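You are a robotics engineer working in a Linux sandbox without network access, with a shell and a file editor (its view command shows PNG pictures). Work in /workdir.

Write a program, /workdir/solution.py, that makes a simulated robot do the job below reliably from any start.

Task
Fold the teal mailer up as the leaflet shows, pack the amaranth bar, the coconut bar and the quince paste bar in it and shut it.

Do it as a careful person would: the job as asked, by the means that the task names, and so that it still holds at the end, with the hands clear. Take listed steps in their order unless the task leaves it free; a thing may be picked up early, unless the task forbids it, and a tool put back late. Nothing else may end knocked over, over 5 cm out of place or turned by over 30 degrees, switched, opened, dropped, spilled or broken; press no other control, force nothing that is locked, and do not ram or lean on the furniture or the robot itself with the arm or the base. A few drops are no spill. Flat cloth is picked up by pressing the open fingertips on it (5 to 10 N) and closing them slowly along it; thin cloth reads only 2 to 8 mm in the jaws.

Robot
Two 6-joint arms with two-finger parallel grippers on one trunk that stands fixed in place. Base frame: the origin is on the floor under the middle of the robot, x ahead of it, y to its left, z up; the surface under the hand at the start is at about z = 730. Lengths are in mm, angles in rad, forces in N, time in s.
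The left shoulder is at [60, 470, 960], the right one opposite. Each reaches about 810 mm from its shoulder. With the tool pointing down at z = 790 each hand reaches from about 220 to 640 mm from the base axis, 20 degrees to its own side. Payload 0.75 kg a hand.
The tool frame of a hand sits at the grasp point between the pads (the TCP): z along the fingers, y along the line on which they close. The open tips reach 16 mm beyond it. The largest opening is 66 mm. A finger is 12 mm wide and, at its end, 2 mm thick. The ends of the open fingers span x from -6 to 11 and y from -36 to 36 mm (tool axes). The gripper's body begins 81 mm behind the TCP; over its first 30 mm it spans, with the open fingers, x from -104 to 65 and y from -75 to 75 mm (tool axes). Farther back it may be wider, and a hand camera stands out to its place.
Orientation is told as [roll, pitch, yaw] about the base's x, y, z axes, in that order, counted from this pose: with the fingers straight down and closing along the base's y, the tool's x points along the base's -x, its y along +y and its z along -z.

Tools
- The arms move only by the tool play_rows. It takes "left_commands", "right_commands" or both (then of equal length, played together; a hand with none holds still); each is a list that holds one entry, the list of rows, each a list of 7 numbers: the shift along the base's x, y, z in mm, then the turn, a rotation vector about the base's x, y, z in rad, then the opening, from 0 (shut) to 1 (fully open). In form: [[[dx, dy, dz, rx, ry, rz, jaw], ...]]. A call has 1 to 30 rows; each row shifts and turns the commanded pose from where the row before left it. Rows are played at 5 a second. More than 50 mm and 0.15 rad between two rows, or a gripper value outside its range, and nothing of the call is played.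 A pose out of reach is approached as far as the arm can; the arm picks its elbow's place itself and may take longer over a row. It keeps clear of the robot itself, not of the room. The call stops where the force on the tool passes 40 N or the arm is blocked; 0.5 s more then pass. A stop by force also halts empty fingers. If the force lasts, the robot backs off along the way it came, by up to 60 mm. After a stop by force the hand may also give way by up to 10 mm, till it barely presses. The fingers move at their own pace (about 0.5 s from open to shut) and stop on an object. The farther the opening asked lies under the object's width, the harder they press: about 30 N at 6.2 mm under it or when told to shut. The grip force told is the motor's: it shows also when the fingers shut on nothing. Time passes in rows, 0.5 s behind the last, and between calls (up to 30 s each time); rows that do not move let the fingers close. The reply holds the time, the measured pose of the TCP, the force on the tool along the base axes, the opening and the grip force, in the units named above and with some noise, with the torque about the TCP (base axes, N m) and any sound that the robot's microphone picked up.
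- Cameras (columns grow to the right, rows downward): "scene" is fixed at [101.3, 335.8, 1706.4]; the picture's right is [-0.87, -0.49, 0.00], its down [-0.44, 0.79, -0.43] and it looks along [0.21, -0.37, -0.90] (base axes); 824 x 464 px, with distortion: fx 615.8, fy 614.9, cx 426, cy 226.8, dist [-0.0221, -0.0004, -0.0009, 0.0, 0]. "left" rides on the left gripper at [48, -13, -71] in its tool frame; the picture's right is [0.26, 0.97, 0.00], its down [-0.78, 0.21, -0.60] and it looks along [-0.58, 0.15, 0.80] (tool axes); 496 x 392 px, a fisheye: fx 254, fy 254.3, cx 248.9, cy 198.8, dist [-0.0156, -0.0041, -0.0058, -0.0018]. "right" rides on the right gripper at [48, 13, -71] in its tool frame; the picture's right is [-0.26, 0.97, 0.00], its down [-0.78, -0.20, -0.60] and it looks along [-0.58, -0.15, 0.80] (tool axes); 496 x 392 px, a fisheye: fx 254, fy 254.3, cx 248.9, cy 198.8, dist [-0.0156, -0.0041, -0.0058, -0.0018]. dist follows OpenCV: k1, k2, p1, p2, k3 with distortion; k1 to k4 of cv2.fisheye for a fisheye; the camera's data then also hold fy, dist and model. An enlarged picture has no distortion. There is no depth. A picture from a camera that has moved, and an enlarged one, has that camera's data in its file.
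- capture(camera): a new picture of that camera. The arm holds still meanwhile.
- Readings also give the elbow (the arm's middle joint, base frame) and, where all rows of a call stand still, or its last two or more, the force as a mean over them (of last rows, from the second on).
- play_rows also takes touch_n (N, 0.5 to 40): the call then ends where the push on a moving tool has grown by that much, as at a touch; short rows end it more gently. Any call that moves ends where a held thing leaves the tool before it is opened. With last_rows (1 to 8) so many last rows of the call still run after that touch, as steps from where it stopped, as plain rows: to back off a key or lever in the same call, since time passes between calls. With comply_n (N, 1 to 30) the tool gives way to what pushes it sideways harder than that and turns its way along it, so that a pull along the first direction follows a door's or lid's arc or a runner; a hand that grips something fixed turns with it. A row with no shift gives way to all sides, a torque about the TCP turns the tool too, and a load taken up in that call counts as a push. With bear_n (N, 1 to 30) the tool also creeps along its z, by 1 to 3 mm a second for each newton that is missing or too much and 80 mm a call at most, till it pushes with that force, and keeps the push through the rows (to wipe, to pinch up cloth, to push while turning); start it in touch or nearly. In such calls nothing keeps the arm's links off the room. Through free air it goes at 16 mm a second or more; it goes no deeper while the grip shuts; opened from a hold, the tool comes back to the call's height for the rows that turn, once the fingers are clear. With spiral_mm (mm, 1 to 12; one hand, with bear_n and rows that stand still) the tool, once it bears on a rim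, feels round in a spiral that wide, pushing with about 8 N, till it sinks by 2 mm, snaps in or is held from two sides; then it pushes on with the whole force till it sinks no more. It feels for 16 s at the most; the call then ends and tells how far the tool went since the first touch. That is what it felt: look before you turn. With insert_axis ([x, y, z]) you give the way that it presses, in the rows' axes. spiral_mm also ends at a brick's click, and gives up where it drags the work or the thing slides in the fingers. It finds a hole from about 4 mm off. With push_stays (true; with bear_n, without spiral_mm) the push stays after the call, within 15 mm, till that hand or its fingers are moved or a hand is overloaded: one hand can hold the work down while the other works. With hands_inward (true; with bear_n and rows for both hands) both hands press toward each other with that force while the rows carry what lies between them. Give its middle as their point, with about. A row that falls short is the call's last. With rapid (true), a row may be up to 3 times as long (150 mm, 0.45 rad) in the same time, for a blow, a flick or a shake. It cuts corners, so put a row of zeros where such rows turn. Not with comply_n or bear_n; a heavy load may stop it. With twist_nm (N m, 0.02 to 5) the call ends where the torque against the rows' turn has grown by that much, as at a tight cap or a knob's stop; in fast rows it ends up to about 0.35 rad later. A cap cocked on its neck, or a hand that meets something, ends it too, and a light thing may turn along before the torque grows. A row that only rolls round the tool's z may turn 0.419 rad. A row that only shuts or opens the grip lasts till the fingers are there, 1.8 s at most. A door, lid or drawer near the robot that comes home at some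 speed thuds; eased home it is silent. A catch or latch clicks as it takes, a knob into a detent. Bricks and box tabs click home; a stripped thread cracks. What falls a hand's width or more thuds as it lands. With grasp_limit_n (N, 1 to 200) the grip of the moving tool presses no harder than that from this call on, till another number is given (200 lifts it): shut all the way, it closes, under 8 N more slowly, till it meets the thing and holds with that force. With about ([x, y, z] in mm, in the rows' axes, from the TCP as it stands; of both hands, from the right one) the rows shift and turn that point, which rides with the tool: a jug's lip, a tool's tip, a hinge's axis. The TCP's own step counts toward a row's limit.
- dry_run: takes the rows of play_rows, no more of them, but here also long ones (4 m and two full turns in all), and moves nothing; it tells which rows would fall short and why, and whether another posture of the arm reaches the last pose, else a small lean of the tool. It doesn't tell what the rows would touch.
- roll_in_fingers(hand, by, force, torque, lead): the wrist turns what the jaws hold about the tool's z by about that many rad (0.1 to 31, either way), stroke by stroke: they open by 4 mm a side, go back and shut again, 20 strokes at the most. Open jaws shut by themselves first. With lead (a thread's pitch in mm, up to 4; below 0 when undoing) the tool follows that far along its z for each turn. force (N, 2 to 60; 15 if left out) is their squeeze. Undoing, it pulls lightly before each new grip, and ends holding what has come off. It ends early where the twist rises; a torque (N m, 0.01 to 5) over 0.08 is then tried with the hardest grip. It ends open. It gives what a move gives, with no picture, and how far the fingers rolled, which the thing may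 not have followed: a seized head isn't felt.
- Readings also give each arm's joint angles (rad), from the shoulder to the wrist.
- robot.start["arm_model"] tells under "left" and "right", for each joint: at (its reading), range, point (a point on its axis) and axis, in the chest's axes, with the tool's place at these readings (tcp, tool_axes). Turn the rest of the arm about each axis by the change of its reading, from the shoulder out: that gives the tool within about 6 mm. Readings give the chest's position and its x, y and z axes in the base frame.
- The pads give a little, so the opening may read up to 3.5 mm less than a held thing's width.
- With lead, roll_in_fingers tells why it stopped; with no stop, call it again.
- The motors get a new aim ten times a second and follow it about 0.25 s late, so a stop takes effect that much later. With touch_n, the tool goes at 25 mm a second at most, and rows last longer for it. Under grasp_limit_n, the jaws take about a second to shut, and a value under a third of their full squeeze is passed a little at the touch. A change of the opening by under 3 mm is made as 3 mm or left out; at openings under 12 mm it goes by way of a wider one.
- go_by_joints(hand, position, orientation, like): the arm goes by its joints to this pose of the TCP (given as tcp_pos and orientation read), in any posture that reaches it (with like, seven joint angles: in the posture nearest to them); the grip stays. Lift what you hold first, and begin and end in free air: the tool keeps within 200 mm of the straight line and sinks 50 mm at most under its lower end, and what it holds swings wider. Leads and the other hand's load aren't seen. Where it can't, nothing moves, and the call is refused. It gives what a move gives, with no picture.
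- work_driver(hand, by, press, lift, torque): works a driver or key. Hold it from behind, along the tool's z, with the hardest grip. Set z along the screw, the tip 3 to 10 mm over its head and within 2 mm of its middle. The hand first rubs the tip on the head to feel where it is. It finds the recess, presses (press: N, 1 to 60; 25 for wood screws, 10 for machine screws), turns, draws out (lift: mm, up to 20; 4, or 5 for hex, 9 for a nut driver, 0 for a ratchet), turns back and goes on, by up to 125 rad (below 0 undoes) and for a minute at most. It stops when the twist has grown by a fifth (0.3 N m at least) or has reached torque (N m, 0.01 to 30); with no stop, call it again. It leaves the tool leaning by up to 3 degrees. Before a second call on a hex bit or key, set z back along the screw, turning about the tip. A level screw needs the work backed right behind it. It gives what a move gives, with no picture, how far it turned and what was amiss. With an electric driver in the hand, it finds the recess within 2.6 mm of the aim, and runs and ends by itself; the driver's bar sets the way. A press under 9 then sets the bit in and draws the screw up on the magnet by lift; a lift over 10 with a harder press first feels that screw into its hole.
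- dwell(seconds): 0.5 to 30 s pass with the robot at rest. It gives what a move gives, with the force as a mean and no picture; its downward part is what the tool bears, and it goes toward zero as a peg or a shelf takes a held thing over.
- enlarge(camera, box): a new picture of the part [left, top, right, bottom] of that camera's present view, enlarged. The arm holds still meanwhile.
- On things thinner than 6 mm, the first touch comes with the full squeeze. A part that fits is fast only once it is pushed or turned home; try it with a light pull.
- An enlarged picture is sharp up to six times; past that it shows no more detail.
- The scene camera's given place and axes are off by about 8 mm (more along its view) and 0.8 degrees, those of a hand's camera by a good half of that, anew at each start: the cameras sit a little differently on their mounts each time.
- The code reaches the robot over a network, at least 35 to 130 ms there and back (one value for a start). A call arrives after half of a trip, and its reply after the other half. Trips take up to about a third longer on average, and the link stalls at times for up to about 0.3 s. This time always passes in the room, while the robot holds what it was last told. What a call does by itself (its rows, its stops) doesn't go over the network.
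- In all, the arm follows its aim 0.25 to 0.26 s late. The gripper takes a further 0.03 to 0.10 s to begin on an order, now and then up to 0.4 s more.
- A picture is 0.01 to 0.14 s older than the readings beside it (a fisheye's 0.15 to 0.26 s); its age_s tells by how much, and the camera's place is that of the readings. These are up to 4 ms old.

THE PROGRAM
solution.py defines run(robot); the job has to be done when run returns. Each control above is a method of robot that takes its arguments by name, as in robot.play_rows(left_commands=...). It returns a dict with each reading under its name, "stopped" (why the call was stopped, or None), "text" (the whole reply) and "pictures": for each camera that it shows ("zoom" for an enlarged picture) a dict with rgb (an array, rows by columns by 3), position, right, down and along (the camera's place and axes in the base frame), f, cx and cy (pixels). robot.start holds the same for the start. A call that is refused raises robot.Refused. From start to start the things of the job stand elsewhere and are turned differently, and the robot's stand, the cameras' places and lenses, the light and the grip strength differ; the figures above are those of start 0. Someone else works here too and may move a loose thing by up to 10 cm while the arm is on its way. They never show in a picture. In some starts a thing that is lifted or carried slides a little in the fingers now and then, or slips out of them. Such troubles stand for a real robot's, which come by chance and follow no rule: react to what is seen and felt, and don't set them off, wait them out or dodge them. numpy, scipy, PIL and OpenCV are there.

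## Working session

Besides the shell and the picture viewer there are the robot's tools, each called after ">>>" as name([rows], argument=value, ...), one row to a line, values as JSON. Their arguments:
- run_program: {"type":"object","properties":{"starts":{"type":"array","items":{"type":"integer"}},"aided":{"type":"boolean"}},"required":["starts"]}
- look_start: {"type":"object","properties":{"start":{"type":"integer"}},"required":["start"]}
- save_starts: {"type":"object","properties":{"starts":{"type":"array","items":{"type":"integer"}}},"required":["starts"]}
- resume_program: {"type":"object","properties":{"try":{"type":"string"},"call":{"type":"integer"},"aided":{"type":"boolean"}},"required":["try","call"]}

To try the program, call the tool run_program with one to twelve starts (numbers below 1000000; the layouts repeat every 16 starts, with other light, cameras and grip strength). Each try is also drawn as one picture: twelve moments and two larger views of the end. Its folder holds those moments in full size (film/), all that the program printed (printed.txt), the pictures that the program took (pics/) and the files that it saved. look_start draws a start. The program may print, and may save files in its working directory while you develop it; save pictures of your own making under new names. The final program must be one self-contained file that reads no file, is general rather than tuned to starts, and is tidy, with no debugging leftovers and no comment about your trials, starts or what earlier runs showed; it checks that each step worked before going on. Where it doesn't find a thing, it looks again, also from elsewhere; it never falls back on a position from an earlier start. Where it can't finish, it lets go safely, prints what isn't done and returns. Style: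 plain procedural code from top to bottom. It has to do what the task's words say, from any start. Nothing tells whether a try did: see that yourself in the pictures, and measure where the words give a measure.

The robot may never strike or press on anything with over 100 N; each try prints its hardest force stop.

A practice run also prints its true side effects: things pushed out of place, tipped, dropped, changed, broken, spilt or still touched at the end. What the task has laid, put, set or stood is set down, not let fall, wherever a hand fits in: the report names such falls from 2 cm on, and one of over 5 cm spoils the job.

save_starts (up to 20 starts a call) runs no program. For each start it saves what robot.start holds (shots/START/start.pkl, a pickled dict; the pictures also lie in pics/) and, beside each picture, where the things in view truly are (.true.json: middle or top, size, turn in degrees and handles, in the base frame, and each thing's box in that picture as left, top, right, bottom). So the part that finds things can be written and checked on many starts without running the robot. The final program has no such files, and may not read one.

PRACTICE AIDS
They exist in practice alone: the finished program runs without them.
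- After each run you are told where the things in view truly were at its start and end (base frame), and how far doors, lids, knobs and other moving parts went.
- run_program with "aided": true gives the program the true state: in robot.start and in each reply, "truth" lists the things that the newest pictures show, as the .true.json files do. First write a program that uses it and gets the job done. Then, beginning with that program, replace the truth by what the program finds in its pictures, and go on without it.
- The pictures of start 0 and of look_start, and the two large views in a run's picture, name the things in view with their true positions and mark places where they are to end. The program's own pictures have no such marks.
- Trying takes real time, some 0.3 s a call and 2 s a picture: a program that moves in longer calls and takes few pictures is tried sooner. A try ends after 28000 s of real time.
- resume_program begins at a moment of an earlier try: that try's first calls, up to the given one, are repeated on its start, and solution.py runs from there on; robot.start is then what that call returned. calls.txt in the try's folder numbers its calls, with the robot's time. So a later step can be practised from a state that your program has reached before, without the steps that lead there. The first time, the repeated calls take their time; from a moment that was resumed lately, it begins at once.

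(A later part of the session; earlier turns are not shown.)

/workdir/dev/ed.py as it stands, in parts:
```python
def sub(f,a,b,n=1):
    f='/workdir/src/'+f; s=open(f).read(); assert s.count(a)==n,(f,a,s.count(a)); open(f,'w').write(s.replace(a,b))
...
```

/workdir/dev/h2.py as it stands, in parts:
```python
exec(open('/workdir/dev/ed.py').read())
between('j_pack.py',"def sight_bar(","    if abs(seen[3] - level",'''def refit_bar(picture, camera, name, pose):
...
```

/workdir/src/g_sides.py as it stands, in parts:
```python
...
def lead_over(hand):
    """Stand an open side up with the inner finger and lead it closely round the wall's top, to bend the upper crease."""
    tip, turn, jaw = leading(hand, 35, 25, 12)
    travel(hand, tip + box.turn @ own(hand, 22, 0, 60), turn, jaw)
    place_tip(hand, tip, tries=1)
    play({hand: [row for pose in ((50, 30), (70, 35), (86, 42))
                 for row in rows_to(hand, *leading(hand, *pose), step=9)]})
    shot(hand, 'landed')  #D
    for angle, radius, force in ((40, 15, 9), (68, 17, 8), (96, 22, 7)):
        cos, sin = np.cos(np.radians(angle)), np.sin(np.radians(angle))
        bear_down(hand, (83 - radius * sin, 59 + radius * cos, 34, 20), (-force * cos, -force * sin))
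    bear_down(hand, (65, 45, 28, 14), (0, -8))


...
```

```bash
cd /workdir; python3 - <<'EOF'
exec(open('/workdir/dev/ed.py').read())
sub('g_sides.py', '''Stand an open side up with the inner finger and lead it closely round the wall's top, to bend the upper crease.''',
    '''Stand an open side up with the inner finger and lead it close round the wall's top, to bend the upper crease.''')
EOF
python3 dev/final.py; grep -l Traceback runs/07*/log.txt runs/08*/log.txt 2>/dev/null; sed -n 1,30p solution.py; tail -45 solution.py
```

```text
unused top: ['run']
undefined: set()
unused in crease_tuck {'angle'}
attrs never read: set()
2165 lines; >120: 0 >130: []
"""Fold the teal mailer, pack the three bars in it and shut it.

The mailer is known as a set of panels joined by creases. Its outline is fitted to the cameras' pictures
before and after each fold, which tells where it lies and how far each crease is bent. One hand holds it
down while the other folds, and each crease is bent farther than needed, since the card springs back.
Lengths are in mm and forces in N; crease angles and leans are in degrees, other angles in rad.
"""
import re
import time
from itertools import chain, product
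from types import SimpleNamespace

import cv2
import numpy as np
from scipy.optimize import least_squares
from scipy.spatial.transform import Rotation

LEFT, RIGHT = 'left', 'right'
SIDE = {LEFT: 1, RIGHT: -1}
OTHER = {LEFT: RIGHT, RIGHT: LEFT}
UP = np.array([0., 0., 1.])

world = SimpleNamespace()                       # robot, newest reply, scene camera, who holds what
box = SimpleNamespace()                         # the mailer's place and crease angles
arms = {hand: SimpleNamespace() for hand in SIDE}


class Amiss(Exception):
    """A step has not gone as planned."""


def clear_hands():
    """Let go of everything, a bar where it was taken, and bring both hands out of the way."""
    for hand in SIDE:
        resync(hand)
        arms[hand].turn = tip_pose(hand)[1]
    if world.carried and holds_bar():
        tip, turn = world.taken_at
        move(LEFT, np.array([*tip_pose(LEFT)[0][:2], table_height() + CARRY_HEIGHT]))
        move(LEFT, np.array([*tip[:2], table_height() + CARRY_HEIGHT]), turn=turn, step=16)
        set_down(tip)
    elif world.carried:
        let_go_bar()
    for hand in sorted(SIDE, key=lambda hand: hand == world.holder):
        if 1 < world.reply[hand + '_width'] < 36:
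            set_jaw(hand, (world.reply[hand + '_width'] + 22) / OPENING)
        if tip_pose(hand)[0][2] < table_height() + 150:
            draw_back(hand, 100)
        if np.linalg.norm(in_box(tip_pose(hand)[0])[:2]) < 200 and box.angles.get('back', 0) > 45:
            stand_by(hand)
    world.holder = None
    stand_aside()


def attempt(goal, step, *details):
    """Do a step; if something is amiss, clear the hands, find the mailer anew and try again."""
    for again in range(5):
        try:
            if again:
                clear_hands()
                find_again(130, 30, unsure_creases())
            step(*details)
            return True
        except (Amiss, world.robot.Refused) as trouble:
            print(f'{goal}: {trouble}')
    return False


def run(robot):
    begin(robot)
    for done, step in enumerate(STEPS):
        if not attempt(*step):
            attempt('let go', clear_hands)
            print('Not done:', '; '.join(goal for goal, *_ in STEPS[done:]))
            return
```

>>> run_program(starts=[200,201,202,203,204,205,206,207,208,209,210,211], aided=false)

```text
start 200: the program ran to its end; ended at 1599 s after 825 calls; force stops 0; side effects: none; picture: runs/083_start200/film.png
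truly, at the start (base frame, mm): teal mailer middle [353.0, -95.0, 731.0], turned -106.0 degrees; amaranth bar middle [435.0, 161.0, 738.0], turned -10.0 degrees; teal mailer inside top [357.0, -96.0, 733.0], turned -106.0 degrees; coconut bar middle [302.0, 189.0, 738.0], turned 3.0 degrees; quince paste bar middle [572.0, 83.0, 738.0], turned -107.0 degrees; teal mailer left inner wall middle [401.0, 76.0, 731.0], turned to -0.0 degrees (shut 90.0, open 0.0); teal mailer front wall middle [276.0, -74.0, 731.0], turned to 0.0 degrees (shut 90.0, open 0.0); teal mailer left wall top middle [393.0, 45.0, 731.0], turned to -0.0 degrees (shut 90.0, open 0.0); teal mailer right outer wall middle [323.0, -204.0, 731.0], turned to -0.0 degrees (shut 90.0, open 0.0); teal mailer back wall middle [432.0, -117.0, 731.0], turned to -0.0 degrees (shut 90.0, open 0.0); teal mailer right front ear middle [249.0, -173.0, 731.0], turned to -0.0 degrees (shut 90.0, open 0.0); teal mailer right back ear middle [402.0, -215.0, 731.0], turned to 0.0 degrees (shut 90.0, open 0.0); teal mailer right wall top middle [314.0, -236.0, 731.0], turned to -0.0 degrees (shut 90.0, open 0.0); teal mailer left outer wall middle [384.0, 14.0, 731.0], turned to -0.0 degrees (shut 90.0, open 0.0); teal mailer left front ear middle [304.0, 25.0, 731.0], turned to -0.0 degrees (shut 90.0, open 0.0); teal mailer left back ear middle [458.0, -18.0, 731.0], turned to 0.0 degrees (shut 90.0, open 0.0)
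truly, at the end (base frame, mm): teal mailer middle [378.0, -39.0, 731.0], turned -90.0 degrees; amaranth bar middle [374.0, -39.0, 741.0], turned -90.0 degrees; teal mailer inside top [382.0, -39.0, 733.0], turned -90.0 degrees; coconut bar middle [580.0, 78.0, 738.0], turned -1.0 degrees; quince paste bar middle [377.0, -45.0, 757.0], turned -90.0 degrees; folded t-shirt middle [383.0, -435.0, 761.0], turned -89.0 degrees; folded t-shirt middle [375.0, -443.0, 740.0], turned -91.0 degrees; teal mailer right lid wing middle [454.0, -108.0, 840.0], turned to 98.9 degrees (shut 90.0, open 0.0); teal mailer right wall top middle [378.0, -119.0, 791.0], turned to 81.5 degrees (shut 90.0, open 0.0); teal mailer left lid wing middle [454.0, 31.0, 840.0], turned to 94.6 degrees (shut 90.0, open 0.0); teal mailer left wall top middle [378.0, 41.0, 791.0], turned to 82.6 degrees (shut 90.0, open 0.0); teal mailer right outer wall middle [378.0, -122.0, 761.0], turned to 89.6 degrees (shut 90.0, open 0.0); teal mailer right front ear middle [349.0, -119.0, 760.0], turned to 89.4 degrees (shut 90.0, open 0.0); teal mailer right inner wall middle [378.0, -115.0, 763.0], turned to 97.7 degrees (shut 90.0, open 0.0); teal mailer left outer wall middle [378.0, 45.0, 761.0], turned to 89.6 degrees (shut 90.0, open 0.0); teal mailer left front ear middle [349.0, 41.0, 760.0], turned to 89.4 degrees (shut 90.0, open 0.0)
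truly, parts that move: teal mailer left inner wall turns from 90 (shut) to 0 (open) degrees: -0 at the start, -0 to 110 on the way, 96.6 at the end; teal mailer front wall turns from 90 (shut) to 0 (open) degrees: 0 at the start, 0 to 139.8 on the way, 89.3 at the end; teal mailer left wall top turns from 90 (shut) to 0 (open) degrees: -0 at the start, -0.1 to 93.4 on the way, 82.6 at the end; teal mailer right outer wall turns from 90 (shut) to 0 (open) degrees: -0 at the start, -0 to 90.5 on the way, 89.6 at the end; teal mailer back wall turns from 90 (shut) to 0 (open) degrees: -0 at the start, -0 to 94.8 on the way, 89.3 at the end; teal mailer right front ear turns from 90 (shut) to 0 (open) degrees: -0 at the start, -10.3 to 152.6 on the way, 89.4 at the end; teal mailer right back ear turns from 90 (shut) to 0 (open) degrees: 0 at the start, -1.2 to 146.3 on the way, 89.4 at the end; teal mailer right wall top turns from 90 (shut) to 0 (open) degrees: -0 at the start, -0.5 to 98.6 on the way, 81.5 at the end
pack the third bar: no bar lies handy
pack the third bar: no bar lies handy
pack the third bar: no bar lies handy
pack the third bar: no bar lies handy
pack the third bar: the coconut bar has been moved
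Not done: pack the third bar; shut the lid

start 201: the program ran to its end; ended at 1296 s after 618 calls; force stops 0; side effects: none; picture: runs/083_start201/film.png
truly, at the start (base frame, mm): teal mailer middle [394.0, -193.0, 731.0], turned -84.0 degrees; amaranth bar middle [535.0, 47.0, 738.0], turned 80.0 degrees; teal mailer inside top [398.0, -193.0, 733.0], turned -84.0 degrees; coconut bar middle [418.0, 49.0, 738.0], turned -9.0 degrees; quince paste bar middle [642.0, 87.0, 738.0], turned 117.0 degrees; teal mailer left inner wall middle [375.0, -16.0, 731.0], turned to -0.0 degrees (shut 90.0, open 0.0); teal mailer left wall top middle [378.0, -48.0, 731.0], turned to -0.0 degrees (shut 90.0, open 0.0); teal mailer right outer wall middle [406.0, -306.0, 731.0], turned to -0.0 degrees (shut 90.0, open 0.0); teal mailer right back ear middle [484.0, -287.0, 731.0], turned to 0.0 degrees (shut 90.0, open 0.0); teal mailer back wall middle [475.0, -185.0, 731.0], turned to -0.0 degrees (shut 90.0, open 0.0); teal mailer right wall top middle [409.0, -338.0, 731.0], turned to -0.0 degrees (shut 90.0, open 0.0); teal mailer left outer wall middle [382.0, -81.0, 731.0], turned to -0.0 degrees (shut 90.0, open 0.0); teal mailer right front ear middle [325.0, -303.0, 731.0], turned to -0.0 degrees (shut 90.0, open 0.0); teal mailer right inner wall middle [413.0, -370.0, 731.0], turned to -0.0 degrees (shut 90.0, open 0.0); teal mailer front wall middle [314.0, -202.0, 731.0], turned to 0.0 degrees (shut 90.0, open 0.0); teal mailer left back ear middle [462.0, -83.0, 731.0], turned to 0.0 degrees (shut 90.0, open 0.0)
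truly, at the end (base frame, mm): teal mailer middle [369.0, -37.0, 732.0], turned -91.0 degrees; amaranth bar middle [369.0, -45.0, 757.0], turned 90.0 degrees; teal mailer inside top [373.0, -37.0, 733.0], turned -91.0 degrees; coconut bar middle [368.0, -45.0, 741.0], turned -90.0 degrees; quince paste bar middle [373.0, -48.0, 773.0], turned 90.0 degrees; teal mailer right wall top middle [369.0, -117.0, 791.0], turned to 80.7 degrees (shut 90.0, open 0.0); folded t-shirt middle [433.0, -485.0, 761.0], turned -89.0 degrees; teal mailer left wall top middle [370.0, 43.0, 790.0], turned to 94.8 degrees (shut 90.0, open 0.0); teal mailer right outer wall middle [369.0, -120.0, 761.0], turned to 89.6 degrees (shut 90.0, open 0.0); teal mailer right front ear middle [339.0, -117.0, 760.0], turned to 89.4 degrees (shut 90.0, open 0.0); teal mailer right inner wall middle [369.0, -113.0, 763.0], turned to 98.6 degrees (shut 90.0, open 0.0); teal mailer right lid wing middle [370.0, -107.0, 767.0], turned to 96.3 degrees (shut 90.0, open 0.0); folded t-shirt middle [425.0, -493.0, 740.0], turned -91.0 degrees; teal mailer left outer wall middle [370.0, 47.0, 761.0], turned to 89.6 degrees (shut 90.0, open 0.0); teal mailer left front ear middle [341.0, 43.0, 760.0], turned to 89.4 degrees (shut 90.0, open 0.0); teal mailer left inner wall middle [370.0, 39.0, 761.0], turned to 84.5 degrees (shut 90.0, open 0.0)
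truly, parts that move: teal mailer left inner wall turns from 90 (shut) to 0 (open) degrees: -0 at the start, -0 to 109.9 on the way, 84.5 at the end; teal mailer left wall top turns from 90 (shut) to 0 (open) degrees: -0 at the start, -0.1 to 95.1 on the way, 94.8 at the end; teal mailer right outer wall turns from 90 (shut) to 0 (open) degrees: -0 at the start, -0 to 90.5 on the way, 89.6 at the end; teal mailer right back ear turns from 90 (shut) to 0 (open) degrees: 0 at the start, -1.2 to 149.1 on the way, 89.5 at the end; teal mailer back wall turns from 90 (shut) to 0 (open) degrees: -0 at the start, -0 to 93.9 on the way, 89.8 at the end; teal mailer right wall top turns from 90 (shut) to 0 (open) degrees: -0 at the start, -0.5 to 98.6 on the way, 80.7 at the end; teal mailer left outer wall turns from 90 (shut) to 0 (open) degrees: -0 at the start, -0 to 90.6 on the way, 89.6 at the end; teal mailer right front ear turns from 90 (shut) to 0 (open) degrees: -0 at the start, -10.7 to 149.1 on the way, 89.4 at the end
pack the third bar: a move was cut short (stopped in row 3 (left hand): the held thing left the tool; the commanded pose is now the measured one)
shut the lid: the right camera does not see the mailer as it should lie

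start 202: the program ran to its end; ended at 1388 s after 646 calls; force stops 0; side effects: none; picture: runs/083_start202/film.png
truly, at the start (base frame, mm): teal mailer middle [424.0, -62.0, 731.0], turned 160.0 degrees; amaranth bar middle [550.0, 112.0, 738.0], turned -71.0 degrees; teal mailer inside top [423.0, -66.0, 733.0], turned 160.0 degrees; coconut bar middle [402.0, 129.0, 738.0], turned 141.0 degrees; quince paste bar middle [631.0, 82.0, 738.0], turned 107.0 degrees; teal mailer right back ear middle [301.0, -102.0, 731.0], turned to 0.0 degrees (shut 90.0, open 0.0); teal mailer back wall middle [397.0, -138.0, 731.0], turned to -0.0 degrees (shut 90.0, open 0.0); teal mailer right outer wall middle [318.0, -23.0, 731.0], turned to -0.0 degrees (shut 90.0, open 0.0); teal mailer right lid wing middle [281.0, -181.0, 731.0], turned to 0.0 degrees (shut 90.0, open 0.0); teal mailer right front ear middle [356.0, 48.0, 731.0], turned to -0.0 degrees (shut 90.0, open 0.0); teal mailer right wall top middle [288.0, -12.0, 731.0], turned to -0.0 degrees (shut 90.0, open 0.0); teal mailer lid middle [369.0, -213.0, 731.0], turned to -0.0 degrees (shut 90.0, open 0.0); teal mailer front wall middle [452.0, 14.0, 731.0], turned to 0.0 degrees (shut 90.0, open 0.0); teal mailer right inner wall middle [258.0, -1.0, 731.0], turned to -0.0 degrees (shut 90.0, open 0.0); teal mailer left back ear middle [493.0, -172.0, 731.0], turned to 0.0 degrees (shut 90.0, open 0.0); teal mailer tuck flap middle [343.0, -284.0, 731.0], turned to -0.0 degrees (shut 90.0, open 0.0)
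truly, at the end (base frame, mm): teal mailer middle [369.0, -42.0, 731.0], turned -90.0 degrees; teal mailer inside top [373.0, -42.0, 733.0], turned -90.0 degrees; coconut bar middle [365.0, -41.0, 741.0], turned 91.0 degrees; teal mailer right wall top middle [369.0, -122.0, 791.0], turned to 84.5 degrees (shut 90.0, open 0.0); folded t-shirt middle [383.0, -485.0, 761.0], turned -89.0 degrees; teal mailer right outer wall middle [369.0, -125.0, 761.0], turned to 89.5 degrees (shut 90.0, open 0.0); teal mailer left wall top middle [369.0, 38.0, 791.0], turned to 82.9 degrees (shut 90.0, open 0.0); teal mailer right front ear middle [340.0, -122.0, 760.0], turned to 89.4 degrees (shut 90.0, open 0.0); teal mailer right inner wall middle [369.0, -118.0, 762.0], turned to 94.8 degrees (shut 90.0, open 0.0); folded t-shirt middle [375.0, -493.0, 740.0], turned -91.0 degrees; teal mailer right lid wing middle [370.0, -111.0, 767.0], turned to 98.5 degrees (shut 90.0, open 0.0); teal mailer left outer wall middle [369.0, 42.0, 761.0], turned to 89.6 degrees (shut 90.0, open 0.0); teal mailer left front ear middle [340.0, 38.0, 760.0], turned to 89.4 degrees (shut 90.0, open 0.0); teal mailer left inner wall middle [369.0, 34.0, 763.0], turned to 96.4 degrees (shut 90.0, open 0.0); teal mailer left lid wing middle [370.0, 29.0, 767.0], turned to 92.2 degrees (shut 90.0, open 0.0); teal mailer lid middle [369.0, -42.0, 788.0], turned to 91.4 degrees (shut 90.0, open 0.0)
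truly, parts that move: teal mailer right back ear turns from 90 (shut) to 0 (open) degrees: 0 at the start, -1.2 to 146.2 on the way, 89.5 at the end; teal mailer back wall turns from 90 (shut) to 0 (open) degrees: -0 at the start, -0 to 94.4 on the way, 91.3 at the end; teal mailer right outer wall turns from 90 (shut) to 0 (open) degrees: -0 at the start, -0 to 90.5 on the way, 89.5 at the end; teal mailer right lid wing turns from 90 (shut) to 0 (open) degrees: 0 at the start, 0 to 164.8 on the way, 98.5 at the end; teal mailer right front ear turns from 90 (shut) to 0 (open) degrees: -0 at the start, -7.3 to 148.7 on the way, 89.4 at the end; teal mailer right wall top turns from 90 (shut) to 0 (open) degrees: -0 at the start, -0.1 to 99.3 on the way, 84.5 at the end; teal mailer lid turns from 90 (shut) to 0 (open) degrees: -0 at the start, -81.3 to 91.4 on the way, 91.4 at the end; teal mailer front wall turns from 90 (shut) to 0 (open) degrees: 0 at the start, 0 to 138.3 on the way, 89.1 at the end
roll the left side over: a move was cut short (out of reach)
shut the lid: something is in the way of the lid

start 203: the program ran to its end; ended at 1300 s after 596 calls; force stops 0; side effects: none; picture: runs/083_start203/film.png
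truly, at the start (base frame, mm): teal mailer middle [365.0, -45.0, 731.0], turned -114.0 degrees; amaranth bar middle [546.0, 122.0, 738.0], turned -85.0 degrees; teal mailer inside top [369.0, -47.0, 733.0], turned -114.0 degrees; coconut bar middle [341.0, 176.0, 738.0], turned -9.0 degrees; quince paste bar middle [637.0, 127.0, 738.0], turned 133.0 degrees; teal mailer right outer wall middle [319.0, -148.0, 731.0], turned to -0.0 degrees (shut 90.0, open 0.0); teal mailer right back ear middle [395.0, -171.0, 731.0], turned to 0.0 degrees (shut 90.0, open 0.0); teal mailer right wall top middle [305.0, -178.0, 731.0], turned to -0.0 degrees (shut 90.0, open 0.0); teal mailer right front ear middle [250.0, -105.0, 731.0], turned to -0.0 degrees (shut 90.0, open 0.0); teal mailer back wall middle [439.0, -78.0, 731.0], turned to -0.0 degrees (shut 90.0, open 0.0); teal mailer front wall middle [292.0, -12.0, 731.0], turned to 0.0 degrees (shut 90.0, open 0.0); teal mailer right inner wall middle [292.0, -207.0, 731.0], turned to -0.0 degrees (shut 90.0, open 0.0); teal mailer right lid wing middle [473.0, -196.0, 731.0], turned to 0.0 degrees (shut 90.0, open 0.0); teal mailer lid middle [511.0, -111.0, 731.0], turned to -0.0 degrees (shut 90.0, open 0.0); teal mailer left outer wall middle [412.0, 58.0, 731.0], turned to -0.0 degrees (shut 90.0, open 0.0); teal mailer left inner wall middle [439.0, 117.0, 731.0], turned to -0.0 degrees (shut 90.0, open 0.0)
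truly, at the end (base frame, mm): teal mailer middle [379.0, -29.0, 731.0], turned -89.0 degrees; amaranth bar middle [377.0, -32.0, 741.0], turned -89.0 degrees; teal mailer inside top [383.0, -29.0, 733.0], turned -89.0 degrees; coconut bar middle [377.0, -35.0, 757.0], turned -89.0 degrees; quince paste bar middle [377.0, -38.0, 773.0], turned 91.0 degrees; folded t-shirt middle [433.0, -435.0, 761.0], turned -89.0 degrees; folded t-shirt middle [425.0, -443.0, 740.0], turned -91.0 degrees; teal mailer right wall top middle [381.0, -109.0, 791.0], turned to 83.5 degrees (shut 90.0, open 0.0); teal mailer left wall top middle [378.0, 51.0, 791.0], turned to 80.4 degrees (shut 90.0, open 0.0); teal mailer right outer wall middle [381.0, -112.0, 761.0], turned to 89.6 degrees (shut 90.0, open 0.0); teal mailer right front ear middle [351.0, -109.0, 760.0], turned to 89.4 degrees (shut 90.0, open 0.0); teal mailer right inner wall middle [381.0, -105.0, 763.0], turned to 95.7 degrees (shut 90.0, open 0.0); teal mailer right lid wing middle [381.0, -98.0, 767.0], turned to 96.6 degrees (shut 90.0, open 0.0); teal mailer left outer wall middle [378.0, 55.0, 761.0], turned to 89.6 degrees (shut 90.0, open 0.0); teal mailer right back ear middle [409.0, -108.0, 759.0], turned to 89.5 degrees (shut 90.0, open 0.0); teal mailer left front ear middle [349.0, 51.0, 760.0], turned to 89.4 degrees (shut 90.0, open 0.0)
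truly, parts that move: teal mailer right outer wall turns from 90 (shut) to 0 (open) degrees: -0 at the start, -0 to 90.5 on the way, 89.6 at the end; teal mailer right back ear turns from 90 (shut) to 0 (open) degrees: 0 at the start, -1.1 to 150.4 on the way, 89.5 at the end; teal mailer right wall top turns from 90 (shut) to 0 (open) degrees: -0 at the start, -0.9 to 98.5 on the way, 83.5 at the end; teal mailer right front ear turns from 90 (shut) to 0 (open) degrees: -0 at the start, -10.7 to 145.5 on the way, 89.4 at the end; teal mailer back wall turns from 90 (shut) to 0 (open) degrees: -0 at the start, -0 to 95.6 on the way, 90.6 at the end; teal mailer front wall turns from 90 (shut) to 0 (open) degrees: 0 at the start, 0 to 140 on the way, 89.1 at the end; teal mailer right inner wall turns from 90 (shut) to 0 (open) degrees: -0 at the start, -0 to 108.8 on the way, 95.7 at the end; teal mailer right lid wing turns from 90 (shut) to 0 (open) degrees: 0 at the start, 0 to 161.8 on the way, 96.6 at the end
pack the third bar: the quince paste bar has been moved

start 204: the program ran to its end; ended at 1193 s after 563 calls; force stops 0; side effects: none; picture: runs/083_start204/film.png
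truly, at the start (base frame, mm): teal mailer middle [313.0, -87.0, 731.0], turned -76.0 degrees; amaranth bar middle [416.0, 150.0, 738.0], turned 26.0 degrees; teal mailer inside top [317.0, -86.0, 733.0], turned -76.0 degrees; coconut bar middle [271.0, 211.0, 738.0], turned -177.0 degrees; quince paste bar middle [523.0, 119.0, 738.0], turned -54.0 degrees; teal mailer right outer wall middle [341.0, -197.0, 731.0], turned to -0.0 degrees (shut 90.0, open 0.0); teal mailer right back ear middle [415.0, -167.0, 731.0], turned to 0.0 degrees (shut 90.0, open 0.0); teal mailer back wall middle [392.0, -67.0, 731.0], turned to -0.0 degrees (shut 90.0, open 0.0); teal mailer right wall top middle [349.0, -229.0, 731.0], turned to -0.0 degrees (shut 90.0, open 0.0); teal mailer right front ear middle [261.0, -206.0, 731.0], turned to -0.0 degrees (shut 90.0, open 0.0); teal mailer front wall middle [235.0, -107.0, 731.0], turned to 0.0 degrees (shut 90.0, open 0.0); teal mailer right inner wall middle [357.0, -260.0, 731.0], turned to -0.0 degrees (shut 90.0, open 0.0); teal mailer right lid wing middle [492.0, -139.0, 731.0], turned to 0.0 degrees (shut 90.0, open 0.0); teal mailer lid middle [469.0, -48.0, 731.0], turned to -0.0 degrees (shut 90.0, open 0.0); teal mailer left outer wall middle [286.0, 22.0, 731.0], turned to -0.0 degrees (shut 90.0, open 0.0); teal mailer left back ear middle [365.0, 32.0, 731.0], turned to 0.0 degrees (shut 90.0, open 0.0)
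truly, at the end (base frame, mm): teal mailer middle [381.0, -33.0, 731.0], turned -89.0 degrees; amaranth bar middle [377.0, -37.0, 757.0], turned -89.0 degrees; teal mailer inside top [385.0, -33.0, 733.0], turned -89.0 degrees; coconut bar middle [375.0, -37.0, 741.0], turned 91.0 degrees; quince paste bar middle [380.0, -44.0, 773.0], turned -88.0 degrees; folded t-shirt middle [333.0, -385.0, 761.0], turned -89.0 degrees; folded t-shirt middle [325.0, -393.0, 740.0], turned -91.0 degrees; teal mailer right wall top middle [382.0, -113.0, 791.0], turned to 82.3 degrees (shut 90.0, open 0.0); teal mailer left wall top middle [379.0, 47.0, 791.0], turned to 81.5 degrees (shut 90.0, open 0.0); teal mailer right outer wall middle [382.0, -117.0, 761.0], turned to 89.6 degrees (shut 90.0, open 0.0); teal mailer right front ear middle [353.0, -114.0, 760.0], turned to 89.4 degrees (shut 90.0, open 0.0); teal mailer right inner wall middle [382.0, -109.0, 763.0], turned to 96.9 degrees (shut 90.0, open 0.0); teal mailer right lid wing middle [383.0, -102.0, 767.0], turned to 97.8 degrees (shut 90.0, open 0.0); teal mailer left outer wall middle [379.0, 50.0, 761.0], turned to 89.6 degrees (shut 90.0, open 0.0); teal mailer right back ear middle [411.0, -112.0, 759.0], turned to 89.5 degrees (shut 90.0, open 0.0); teal mailer left front ear middle [349.0, 46.0, 760.0], turned to 89.5 degrees (shut 90.0, open 0.0)
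truly, parts that move: teal mailer right outer wall turns from 90 (shut) to 0 (open) degrees: -0 at the start, -0 to 90.5 on the way, 89.6 at the end; teal mailer right back ear turns from 90 (shut) to 0 (open) degrees: 0 at the start, -1.2 to 150.9 on the way, 89.5 at the end; teal mailer back wall turns from 90 (shut) to 0 (open) degrees: -0 at the start, -0 to 93.8 on the way, 89.7 at the end; teal mailer right wall top turns from 90 (shut) to 0 (open) degrees: -0 at the start, -0.8 to 98.5 on the way, 82.3 at the end; teal mailer right front ear turns from 90 (shut) to 0 (open) degrees: -0 at the start, -10.8 to 144.1 on the way, 89.4 at the end; teal mailer front wall turns from 90 (shut) to 0 (open) degrees: 0 at the start, 0 to 140 on the way, 89.1 at the end; teal mailer right inner wall turns from 90 (shut) to 0 (open) degrees: -0 at the start, -0 to 108.6 on the way, 96.9 at the end; teal mailer right lid wing turns from 90 (shut) to 0 (open) degrees: 0 at the start, 0 to 163.4 on the way, 97.8 at the end
pack the third bar: the fingers do not get down beside the quince paste bar

start 205: the program ran to its end; ended at 1281 s after 593 calls; force stops 0; side effects: none; picture: runs/083_start205/film.png
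truly, at the start (base frame, mm): teal mailer middle [391.0, -138.0, 731.0], turned -117.0 degrees; amaranth bar middle [449.0, 93.0, 738.0], turned 7.0 degrees; teal mailer inside top [394.0, -140.0, 733.0], turned -117.0 degrees; coconut bar middle [302.0, 123.0, 738.0], turned -92.0 degrees; quince paste bar middle [443.0, 161.0, 738.0], turned -13.0 degrees; teal mailer left inner wall middle [471.0, 20.0, 731.0], turned to -0.0 degrees (shut 90.0, open 0.0); teal mailer left front ear middle [366.0, -11.0, 731.0], turned to -0.0 degrees (shut 90.0, open 0.0); teal mailer left wall top middle [457.0, -8.0, 731.0], turned to -0.0 degrees (shut 90.0, open 0.0); teal mailer left outer wall middle [442.0, -38.0, 731.0], turned to -0.0 degrees (shut 90.0, open 0.0); teal mailer right front ear middle [274.0, -194.0, 731.0], turned to -0.0 degrees (shut 90.0, open 0.0); teal mailer front wall middle [319.0, -102.0, 731.0], turned to 0.0 degrees (shut 90.0, open 0.0); teal mailer right outer wall middle [340.0, -239.0, 731.0], turned to -0.0 degrees (shut 90.0, open 0.0); teal mailer right wall top middle [325.0, -269.0, 731.0], turned to -0.0 degrees (shut 90.0, open 0.0); teal mailer right inner wall middle [310.0, -297.0, 731.0], turned to -0.0 degrees (shut 90.0, open 0.0); teal mailer right back ear middle [415.0, -266.0, 731.0], turned to 0.0 degrees (shut 90.0, open 0.0); teal mailer left back ear middle [508.0, -83.0, 731.0], turned to 0.0 degrees (shut 90.0, open 0.0)
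truly, at the end (base frame, mm): teal mailer middle [373.0, -34.0, 732.0], turned -89.0 degrees; amaranth bar middle [369.0, -41.0, 757.0], turned -89.0 degrees; teal mailer inside top [377.0, -34.0, 733.0], turned -89.0 degrees; coconut bar middle [371.0, -41.0, 773.0], turned -89.0 degrees; quince paste bar middle [370.0, -40.0, 741.0], turned -89.0 degrees; folded t-shirt middle [383.0, -435.0, 761.0], turned -89.0 degrees; folded t-shirt middle [375.0, -443.0, 740.0], turned -91.0 degrees; teal mailer right wall top middle [374.0, -114.0, 791.0], turned to 85.7 degrees (shut 90.0, open 0.0); teal mailer left wall top middle [372.0, 46.0, 790.0], turned to 94.8 degrees (shut 90.0, open 0.0); teal mailer right outer wall middle [374.0, -117.0, 761.0], turned to 89.5 degrees (shut 90.0, open 0.0); teal mailer right front ear middle [345.0, -114.0, 760.0], turned to 89.4 degrees (shut 90.0, open 0.0); teal mailer right inner wall middle [374.0, -110.0, 762.0], turned to 93.6 degrees (shut 90.0, open 0.0); teal mailer right lid wing middle [375.0, -105.0, 767.0], turned to 93.1 degrees (shut 90.0, open 0.0); teal mailer right back ear middle [403.0, -113.0, 759.0], turned to 89.5 degrees (shut 90.0, open 0.0); teal mailer left outer wall middle [372.0, 50.0, 761.0], turned to 89.6 degrees (shut 90.0, open 0.0); teal mailer left front ear middle [343.0, 46.0, 760.0], turned to 89.4 degrees (shut 90.0, open 0.0)
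truly, parts that move: teal mailer left inner wall turns from 90 (shut) to 0 (open) degrees: -0 at the start, -0 to 108.7 on the way, 84.4 at the end; teal mailer left front ear turns from 90 (shut) to 0 (open) degrees: -0 at the start, -7.3 to 149.8 on the way, 89.4 at the end; teal mailer left wall top turns from 90 (shut) to 0 (open) degrees: -0 at the start, -0.3 to 95.1 on the way, 94.8 at the end; teal mailer left outer wall turns from 90 (shut) to 0 (open) degrees: -0 at the start, -0 to 90.7 on the way, 89.6 at the end; teal mailer right front ear turns from 90 (shut) to 0 (open) degrees: -0 at the start, -7.3 to 145.2 on the way, 89.4 at the end; teal mailer front wall turns from 90 (shut) to 0 (open) degrees: 0 at the start, 0 to 138.3 on the way, 89.1 at the end; teal mailer right outer wall turns from 90 (shut) to 0 (open) degrees: -0 at the start, -0 to 90.5 on the way, 89.5 at the end; teal mailer right wall top turns from 90 (shut) to 0 (open) degrees: -0 at the start, -0.6 to 98.5 on the way, 85.7 at the end
pack the third bar: the coconut bar is no longer where it was seen

start 206: the program ran to its end; ended at 1197 s after 567 calls; force stops 0; side effects: none; picture: runs/083_start206/film.png
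truly, at the start (base frame, mm): teal mailer middle [438.0, -93.0, 731.0], turned -130.0 degrees; amaranth bar middle [334.0, 78.0, 738.0], turned -100.0 degrees; teal mailer inside top [441.0, -96.0, 733.0], turned -130.0 degrees; coconut bar middle [259.0, 122.0, 738.0], turned 108.0 degrees; quince paste bar middle [597.0, 139.0, 738.0], turned 160.0 degrees; teal mailer right front ear middle [311.0, -120.0, 731.0], turned to -0.0 degrees (shut 90.0, open 0.0); teal mailer right outer wall middle [365.0, -180.0, 731.0], turned to -0.0 degrees (shut 90.0, open 0.0); teal mailer right wall top middle [344.0, -205.0, 731.0], turned to -0.0 degrees (shut 90.0, open 0.0); teal mailer right inner wall middle [323.0, -229.0, 731.0], turned to -0.0 degrees (shut 90.0, open 0.0); teal mailer front wall middle [376.0, -41.0, 731.0], turned to 0.0 degrees (shut 90.0, open 0.0); teal mailer right back ear middle [433.0, -223.0, 731.0], turned to 0.0 degrees (shut 90.0, open 0.0); teal mailer left front ear middle [443.0, 36.0, 731.0], turned to -0.0 degrees (shut 90.0, open 0.0); teal mailer back wall middle [500.0, -146.0, 731.0], turned to -0.0 degrees (shut 90.0, open 0.0); teal mailer right lid wing middle [500.0, -268.0, 731.0], turned to 0.0 degrees (shut 90.0, open 0.0); teal mailer left inner wall middle [553.0, 42.0, 731.0], turned to -0.0 degrees (shut 90.0, open 0.0); teal mailer left wall top middle [532.0, 18.0, 731.0], turned to -0.0 degrees (shut 90.0, open 0.0)
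truly, at the end (base frame, mm): teal mailer middle [365.0, -34.0, 731.0], turned -89.0 degrees; amaranth bar middle [365.0, -44.0, 757.0], turned -89.0 degrees; teal mailer inside top [369.0, -34.0, 733.0], turned -89.0 degrees; coconut bar middle [363.0, -40.0, 741.0], turned 91.0 degrees; quince paste bar middle [363.0, -42.0, 773.0], turned 92.0 degrees; teal mailer right wall top middle [366.0, -115.0, 791.0], turned to 81.2 degrees (shut 90.0, open 0.0); folded t-shirt middle [383.0, -485.0, 761.0], turned -89.0 degrees; teal mailer left wall top middle [364.0, 46.0, 791.0], turned to 85.1 degrees (shut 90.0, open 0.0); teal mailer right outer wall middle [366.0, -118.0, 761.0], turned to 89.6 degrees (shut 90.0, open 0.0); teal mailer right front ear middle [337.0, -115.0, 760.0], turned to 89.4 degrees (shut 90.0, open 0.0); teal mailer right inner wall middle [366.0, -111.0, 763.0], turned to 98.1 degrees (shut 90.0, open 0.0); folded t-shirt middle [375.0, -493.0, 740.0], turned -91.0 degrees; teal mailer right lid wing middle [367.0, -105.0, 767.0], turned to 93.4 degrees (shut 90.0, open 0.0); teal mailer right back ear middle [395.0, -114.0, 759.0], turned to 89.5 degrees (shut 90.0, open 0.0); teal mailer left outer wall middle [364.0, 49.0, 761.0], turned to 89.5 degrees (shut 90.0, open 0.0); teal mailer left front ear middle [335.0, 45.0, 760.0], turned to 89.4 degrees (shut 90.0, open 0.0)
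truly, parts that move: teal mailer right front ear turns from 90 (shut) to 0 (open) degrees: -0 at the start, -9.1 to 146.2 on the way, 89.4 at the end; teal mailer right outer wall turns from 90 (shut) to 0 (open) degrees: -0 at the start, -0.1 to 90.5 on the way, 89.6 at the end; teal mailer right wall top turns from 90 (shut) to 0 (open) degrees: -0 at the start, -1.3 to 98.5 on the way, 81.2 at the end; teal mailer right inner wall turns from 90 (shut) to 0 (open) degrees: -0 at the start, -0 to 107.8 on the way, 98.1 at the end; teal mailer front wall turns from 90 (shut) to 0 (open) degrees: 0 at the start, 0 to 139.2 on the way, 89.1 at the end; teal mailer right back ear turns from 90 (shut) to 0 (open) degrees: 0 at the start, -1.1 to 147.8 on the way, 89.5 at the end; teal mailer left front ear turns from 90 (shut) to 0 (open) degrees: -0 at the start, -9.1 to 143 on the way, 89.4 at the end; teal mailer back wall turns from 90 (shut) to 0 (open) degrees: -0 at the start, -0 to 93.4 on the way, 90.7 at the end

start 207: the program ran to its end; ended at 1146 s after 533 calls; force stops 0; side effects: none; picture: runs/083_start207/film.png
truly, at the start (base frame, mm): teal mailer middle [295.0, -44.0, 731.0], turned -120.0 degrees; amaranth bar middle [446.0, 205.0, 738.0], turned -85.0 degrees; teal mailer inside top [299.0, -46.0, 733.0], turned -120.0 degrees; coconut bar middle [249.0, 225.0, 738.0], turned -98.0 degrees; quince paste bar middle [563.0, 185.0, 738.0], turned 134.0 degrees; teal mailer back wall middle [366.0, -85.0, 731.0], turned to -0.0 degrees (shut 90.0, open 0.0); teal mailer right back ear middle [314.0, -173.0, 731.0], turned to 0.0 degrees (shut 90.0, open 0.0); teal mailer lid middle [435.0, -124.0, 731.0], turned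 to -0.0 degrees (shut 90.0, open 0.0); teal mailer right outer wall middle [239.0, -143.0, 731.0], turned to -0.0 degrees (shut 90.0, open 0.0); teal mailer left back ear middle [415.0, 5.0, 731.0], turned to 0.0 degrees (shut 90.0, open 0.0); teal mailer right lid wing middle [389.0, -205.0, 731.0], turned to 0.0 degrees (shut 90.0, open 0.0); teal mailer right wall top middle [223.0, -171.0, 731.0], turned to -0.0 degrees (shut 90.0, open 0.0); teal mailer left lid wing middle [481.0, -43.0, 731.0], turned to 0.0 degrees (shut 90.0, open 0.0); teal mailer left outer wall middle [351.0, 54.0, 731.0], turned to -0.0 degrees (shut 90.0, open 0.0); teal mailer front wall middle [225.0, -5.0, 731.0], turned to 0.0 degrees (shut 90.0, open 0.0); teal mailer right front ear middle [175.0, -94.0, 731.0], turned to -0.0 degrees (shut 90.0, open 0.0)
truly, at the end (base frame, mm): teal mailer middle [377.0, -36.0, 731.0], turned -90.0 degrees; amaranth bar middle [376.0, -45.0, 757.0], turned -89.0 degrees; teal mailer inside top [381.0, -36.0, 733.0], turned -90.0 degrees; coconut bar middle [376.0, -32.0, 773.0], turned -89.0 degrees; quince paste bar middle [375.0, -41.0, 741.0], turned 91.0 degrees; folded t-shirt middle [333.0, -385.0, 761.0], turned -89.0 degrees; folded t-shirt middle [325.0, -393.0, 740.0], turned -91.0 degrees; teal mailer right wall top middle [377.0, -117.0, 791.0], turned to 80.4 degrees (shut 90.0, open 0.0); teal mailer left wall top middle [376.0, 44.0, 791.0], turned to 81.1 degrees (shut 90.0, open 0.0); teal mailer right outer wall middle [377.0, -120.0, 761.0], turned to 89.6 degrees (shut 90.0, open 0.0); teal mailer right front ear middle [348.0, -117.0, 760.0], turned to 89.4 degrees (shut 90.0, open 0.0); teal mailer right inner wall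 middle [377.0, -113.0, 763.0], turned to 98.8 degrees (shut 90.0, open 0.0); teal mailer right lid wing middle [378.0, -107.0, 767.0], turned to 94.4 degrees (shut 90.0, open 0.0); teal mailer right back ear middle [406.0, -116.0, 759.0], turned to 89.5 degrees (shut 90.0, open 0.0); teal mailer left outer wall middle [376.0, 47.0, 761.0], turned to 89.6 degrees (shut 90.0, open 0.0); teal mailer left front ear middle [347.0, 44.0, 760.0], turned to 89.4 degrees (shut 90.0, open 0.0)
truly, parts that move: teal mailer back wall turns from 90 (shut) to 0 (open) degrees: -0 at the start, -0 to 93.8 on the way, 90.7 at the end; teal mailer right back ear turns from 90 (shut) to 0 (open) degrees: 0 at the start, -1.1 to 146.4 on the way, 89.5 at the end; teal mailer lid turns from 90 (shut) to 0 (open) degrees: -0 at the start, -80.3 to 91.4 on the way, 91.3 at the end; teal mailer right outer wall turns from 90 (shut) to 0 (open) degrees: -0 at the start, -0 to 90.5 on the way, 89.6 at the end; teal mailer left back ear turns from 90 (shut) to 0 (open) degrees: 0 at the start, -7.4 to 153 on the way, 89.5 at the end; teal mailer right lid wing turns from 90 (shut) to 0 (open) degrees: 0 at the start, 0 to 157.9 on the way, 94.4 at the end; teal mailer right wall top turns from 90 (shut) to 0 (open) degrees: -0 at the start, -0.1 to 98.6 on the way, 80.4 at the end; teal mailer left lid wing turns from 90 (shut) to 0 (open) degrees: 0 at the start, 0 to 155.6 on the way, 93.1 at the end

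start 208: the program ran to its end; ended at 1220 s after 575 calls; force stops 0; side effects: none; picture: runs/083_start208/film.png
truly, at the start (base frame, mm): teal mailer middle [243.0, -29.0, 731.0], turned -93.0 degrees; amaranth bar middle [468.0, 235.0, 738.0], turned 36.0 degrees; teal mailer inside top [247.0, -29.0, 733.0], turned -93.0 degrees; coconut bar middle [345.0, 233.0, 738.0], turned -76.0 degrees; quince paste bar middle [437.0, 146.0, 738.0], turned -8.0 degrees; teal mailer back wall middle [324.0, -33.0, 731.0], turned to -0.0 degrees (shut 90.0, open 0.0); teal mailer lid middle [404.0, -38.0, 731.0], turned to -0.0 degrees (shut 90.0, open 0.0); teal mailer right lid wing middle [399.0, -131.0, 731.0], turned to 0.0 degrees (shut 90.0, open 0.0); teal mailer right back ear middle [317.0, -136.0, 731.0], turned to 0.0 degrees (shut 90.0, open 0.0); teal mailer left lid wing middle [409.0, 56.0, 731.0], turned to 0.0 degrees (shut 90.0, open 0.0); teal mailer tuck flap middle [479.0, -42.0, 731.0], turned to -0.0 degrees (shut 90.0, open 0.0); teal mailer left back ear middle [328.0, 69.0, 731.0], turned to 0.0 degrees (shut 90.0, open 0.0); teal mailer right outer wall middle [237.0, -142.0, 731.0], turned to -0.0 degrees (shut 90.0, open 0.0); teal mailer right wall top middle [236.0, -175.0, 731.0], turned to -0.0 degrees (shut 90.0, open 0.0); teal mailer left outer wall middle [249.0, 84.0, 731.0], turned to -0.0 degrees (shut 90.0, open 0.0); teal mailer right inner wall middle [234.0, -207.0, 731.0], turned to -0.0 degrees (shut 90.0, open 0.0)
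truly, at the end (base frame, mm): teal mailer middle [387.0, -30.0, 731.0], turned -89.0 degrees; amaranth bar middle [386.0, -36.0, 773.0], turned -89.0 degrees; teal mailer inside top [391.0, -30.0, 733.0], turned -89.0 degrees; coconut bar middle [386.0, -36.0, 741.0], turned -90.0 degrees; quince paste bar middle [384.0, -35.0, 757.0], turned -89.0 degrees; folded t-shirt middle [333.0, -385.0, 761.0], turned -89.0 degrees; folded t-shirt middle [325.0, -393.0, 740.0], turned -91.0 degrees; teal mailer right wall top middle [388.0, -110.0, 791.0], turned to 82.1 degrees (shut 90.0, open 0.0); teal mailer left wall top middle [385.0, 50.0, 791.0], turned to 83.1 degrees (shut 90.0, open 0.0); teal mailer right outer wall middle [388.0, -114.0, 761.0], turned to 89.6 degrees (shut 90.0, open 0.0); teal mailer right front ear middle [358.0, -111.0, 760.0], turned to 89.4 degrees (shut 90.0, open 0.0); teal mailer right inner wall middle [388.0, -107.0, 763.0], turned to 97.1 degrees (shut 90.0, open 0.0); teal mailer right lid wing middle [389.0, -100.0, 767.0], turned to 96.4 degrees (shut 90.0, open 0.0); teal mailer right back ear middle [416.0, -110.0, 759.0], turned to 89.5 degrees (shut 90.0, open 0.0); teal mailer left outer wall middle [385.0, 53.0, 761.0], turned to 89.6 degrees (shut 90.0, open 0.0); teal mailer left front ear middle [356.0, 50.0, 760.0], turned to 89.4 degrees (shut 90.0, open 0.0)
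truly, parts that move: teal mailer back wall turns from 90 (shut) to 0 (open) degrees: -0 at the start, -0 to 94 on the way, 90.7 at the end; teal mailer lid turns from 90 (shut) to 0 (open) degrees: -0 at the start, -82 to 91.4 on the way, 91.3 at the end; teal mailer right lid wing turns from 90 (shut) to 0 (open) degrees: 0 at the start, 0 to 161.2 on the way, 96.4 at the end; teal mailer right back ear turns from 90 (shut) to 0 (open) degrees: 0 at the start, -1.2 to 148.1 on the way, 89.5 at the end; teal mailer left lid wing turns from 90 (shut) to 0 (open) degrees: 0 at the start, 0 to 158.5 on the way, 93.9 at the end; teal mailer tuck flap turns from 90 (shut) to 0 (open) degrees: -0 at the start, -0 to 139.8 on the way, 88.2 at the end; teal mailer left back ear turns from 90 (shut) to 0 (open) degrees: 0 at the start, -7.7 to 152.8 on the way, 89.5 at the end; teal mailer right outer wall turns from 90 (shut) to 0 (open) degrees: -0 at the start, -0 to 90.5 on the way, 89.6 at the end

start 209: the program ran to its end; ended at 1190 s after 567 calls; force stops 0; side effects: none; picture: runs/083_start209/film.png
truly, at the start (base frame, mm): teal mailer middle [412.0, -172.0, 731.0], turned -144.0 degrees; amaranth bar middle [414.0, 87.0, 738.0], turned -7.0 degrees; teal mailer inside top [414.0, -175.0, 733.0], turned -144.0 degrees; coconut bar middle [298.0, 120.0, 738.0], turned 11.0 degrees; quince paste bar middle [559.0, 105.0, 738.0], turned -37.0 degrees; teal mailer right outer wall middle [320.0, -238.0, 731.0], turned to -0.0 degrees (shut 90.0, open 0.0); teal mailer right wall top middle [294.0, -257.0, 731.0], turned to -0.0 degrees (shut 90.0, open 0.0); teal mailer right back ear middle [375.0, -296.0, 731.0], turned to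 0.0 degrees (shut 90.0, open 0.0); teal mailer right front ear middle [282.0, -167.0, 731.0], turned to -0.0 degrees (shut 90.0, open 0.0); teal mailer right inner wall middle [268.0, -276.0, 731.0], turned to -0.0 degrees (shut 90.0, open 0.0); teal mailer back wall middle [459.0, -238.0, 731.0], turned to -0.0 degrees (shut 90.0, open 0.0); teal mailer front wall middle [365.0, -106.0, 731.0], turned to 0.0 degrees (shut 90.0, open 0.0); teal mailer right lid wing middle [430.0, -357.0, 731.0], turned to 0.0 degrees (shut 90.0, open 0.0); teal mailer lid middle [506.0, -302.0, 731.0], turned to -0.0 degrees (shut 90.0, open 0.0); teal mailer left outer wall middle [504.0, -106.0, 731.0], turned to -0.0 degrees (shut 90.0, open 0.0); teal mailer left back ear middle [542.0, -176.0, 731.0], turned to 0.0 degrees (shut 90.0, open 0.0)
truly, at the end (base frame, mm): teal mailer middle [377.0, -36.0, 731.0], turned -90.0 degrees; amaranth bar middle [375.0, -39.0, 773.0], turned -90.0 degrees; teal mailer inside top [381.0, -36.0, 733.0], turned -90.0 degrees; coconut bar middle [374.0, -44.0, 741.0], turned -89.0 degrees; quince paste bar middle [376.0, -42.0, 757.0], turned -90.0 degrees; folded t-shirt middle [383.0, -485.0, 761.0], turned -89.0 degrees; teal mailer right wall top middle [378.0, -116.0, 791.0], turned to 81.2 degrees (shut 90.0, open 0.0); teal mailer left wall top middle [377.0, 45.0, 791.0], turned to 87.2 degrees (shut 90.0, open 0.0); folded t-shirt middle [375.0, -493.0, 740.0], turned -91.0 degrees; teal mailer right outer wall middle [378.0, -119.0, 761.0], turned to 89.6 degrees (shut 90.0, open 0.0); teal mailer right front ear middle [348.0, -116.0, 760.0], turned to 89.4 degrees (shut 90.0, open 0.0); teal mailer right inner wall middle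 [378.0, -112.0, 763.0], turned to 98.0 degrees (shut 90.0, open 0.0); teal mailer right lid wing middle [379.0, -104.0, 767.0], turned to 99.1 degrees (shut 90.0, open 0.0); teal mailer left outer wall middle [377.0, 48.0, 761.0], turned to 89.5 degrees (shut 90.0, open 0.0); teal mailer right back ear middle [406.0, -116.0, 759.0], turned to 89.5 degrees (shut 90.0, open 0.0); teal mailer left front ear middle [348.0, 44.0, 760.0], turned to 89.4 degrees (shut 90.0, open 0.0)
truly, parts that move: teal mailer right outer wall turns from 90 (shut) to 0 (open) degrees: -0 at the start, -0.1 to 90.4 on the way, 89.6 at the end; teal mailer right wall top turns from 90 (shut) to 0 (open) degrees: -0 at the start, -0.1 to 98.5 on the way, 81.2 at the end; teal mailer right back ear turns from 90 (shut) to 0 (open) degrees: 0 at the start, -1.2 to 144.7 on the way, 89.5 at the end; teal mailer right front ear turns from 90 (shut) to 0 (open) degrees: -0 at the start, -7.9 to 142.6 on the way, 89.4 at the end; teal mailer right inner wall turns from 90 (shut) to 0 (open) degrees: -0 at the start, -0 to 109.9 on the way, 98 at the end; teal mailer back wall turns from 90 (shut) to 0 (open) degrees: -0 at the start, -0 to 94.2 on the way, 90.6 at the end; teal mailer front wall turns from 90 (shut) to 0 (open) degrees: 0 at the start, 0 to 138.6 on the way, 89.1 at the end; teal mailer right lid wing turns from 90 (shut) to 0 (open) degrees: 0 at the start, 0 to 165.5 on the way, 99.1 at the end

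start 210: the program ran to its end; ended at 1215 s after 578 calls; force stops 0; side effects: none; picture: runs/083_start210/film.png
truly, at the start (base frame, mm): teal mailer middle [337.0, -115.0, 731.0], turned -56.0 degrees; amaranth bar middle [429.0, 137.0, 738.0], turned 8.0 degrees; teal mailer inside top [340.0, -113.0, 733.0], turned -56.0 degrees; coconut bar middle [301.0, 150.0, 738.0], turned 9.0 degrees; quince paste bar middle [605.0, 141.0, 738.0], turned -95.0 degrees; teal mailer left lid wing middle [418.0, 52.0, 731.0], turned to 0.0 degrees (shut 90.0, open 0.0); teal mailer left back ear middle [346.0, 14.0, 731.0], turned to 0.0 degrees (shut 90.0, open 0.0); teal mailer front wall middle [270.0, -160.0, 731.0], turned to 0.0 degrees (shut 90.0, open 0.0); teal mailer back wall middle [404.0, -70.0, 731.0], turned to -0.0 degrees (shut 90.0, open 0.0); teal mailer left inner wall middle [237.0, 33.0, 731.0], turned to -0.0 degrees (shut 90.0, open 0.0); teal mailer right outer wall middle [400.0, -209.0, 731.0], turned to -0.0 degrees (shut 90.0, open 0.0); teal mailer right front ear middle [328.0, -244.0, 731.0], turned to -0.0 degrees (shut 90.0, open 0.0); teal mailer left wall top middle [255.0, 6.0, 731.0], turned to -0.0 degrees (shut 90.0, open 0.0); teal mailer left outer wall middle [274.0, -21.0, 731.0], turned to -0.0 degrees (shut 90.0, open 0.0); teal mailer left front ear middle [213.0, -74.0, 731.0], turned to -0.0 degrees (shut 90.0, open 0.0); teal mailer lid middle [470.0, -26.0, 731.0], turned to -0.0 degrees (shut 90.0, open 0.0)
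truly, at the end (base frame, mm): teal mailer middle [377.0, -36.0, 731.0], turned -89.0 degrees; amaranth bar middle [375.0, -42.0, 741.0], turned -89.0 degrees; teal mailer inside top [381.0, -36.0, 733.0], turned -89.0 degrees; coconut bar middle [377.0, -48.0, 757.0], turned -88.0 degrees; quince paste bar middle [376.0, -44.0, 773.0], turned -89.0 degrees; folded t-shirt middle [383.0, -435.0, 761.0], turned -89.0 degrees; folded t-shirt middle [375.0, -443.0, 740.0], turned -91.0 degrees; teal mailer right wall top middle [378.0, -116.0, 791.0], turned to 81.9 degrees (shut 90.0, open 0.0); teal mailer left wall top middle [375.0, 44.0, 791.0], turned to 81.8 degrees (shut 90.0, open 0.0); teal mailer right outer wall middle [379.0, -120.0, 761.0], turned to 89.6 degrees (shut 90.0, open 0.0); teal mailer right front ear middle [349.0, -117.0, 760.0], turned to 89.4 degrees (shut 90.0, open 0.0); teal mailer right inner wall middle [378.0, -113.0, 763.0], turned to 97.3 degrees (shut 90.0, open 0.0); teal mailer right lid wing middle [379.0, -105.0, 767.0], turned to 97.3 degrees (shut 90.0, open 0.0); teal mailer right back ear middle [407.0, -116.0, 759.0], turned to 89.5 degrees (shut 90.0, open 0.0); teal mailer left outer wall middle [375.0, 47.0, 761.0], turned to 89.6 degrees (shut 90.0, open 0.0); teal mailer left front ear middle [345.0, 43.0, 760.0], turned to 89.6 degrees (shut 90.0, open 0.0)
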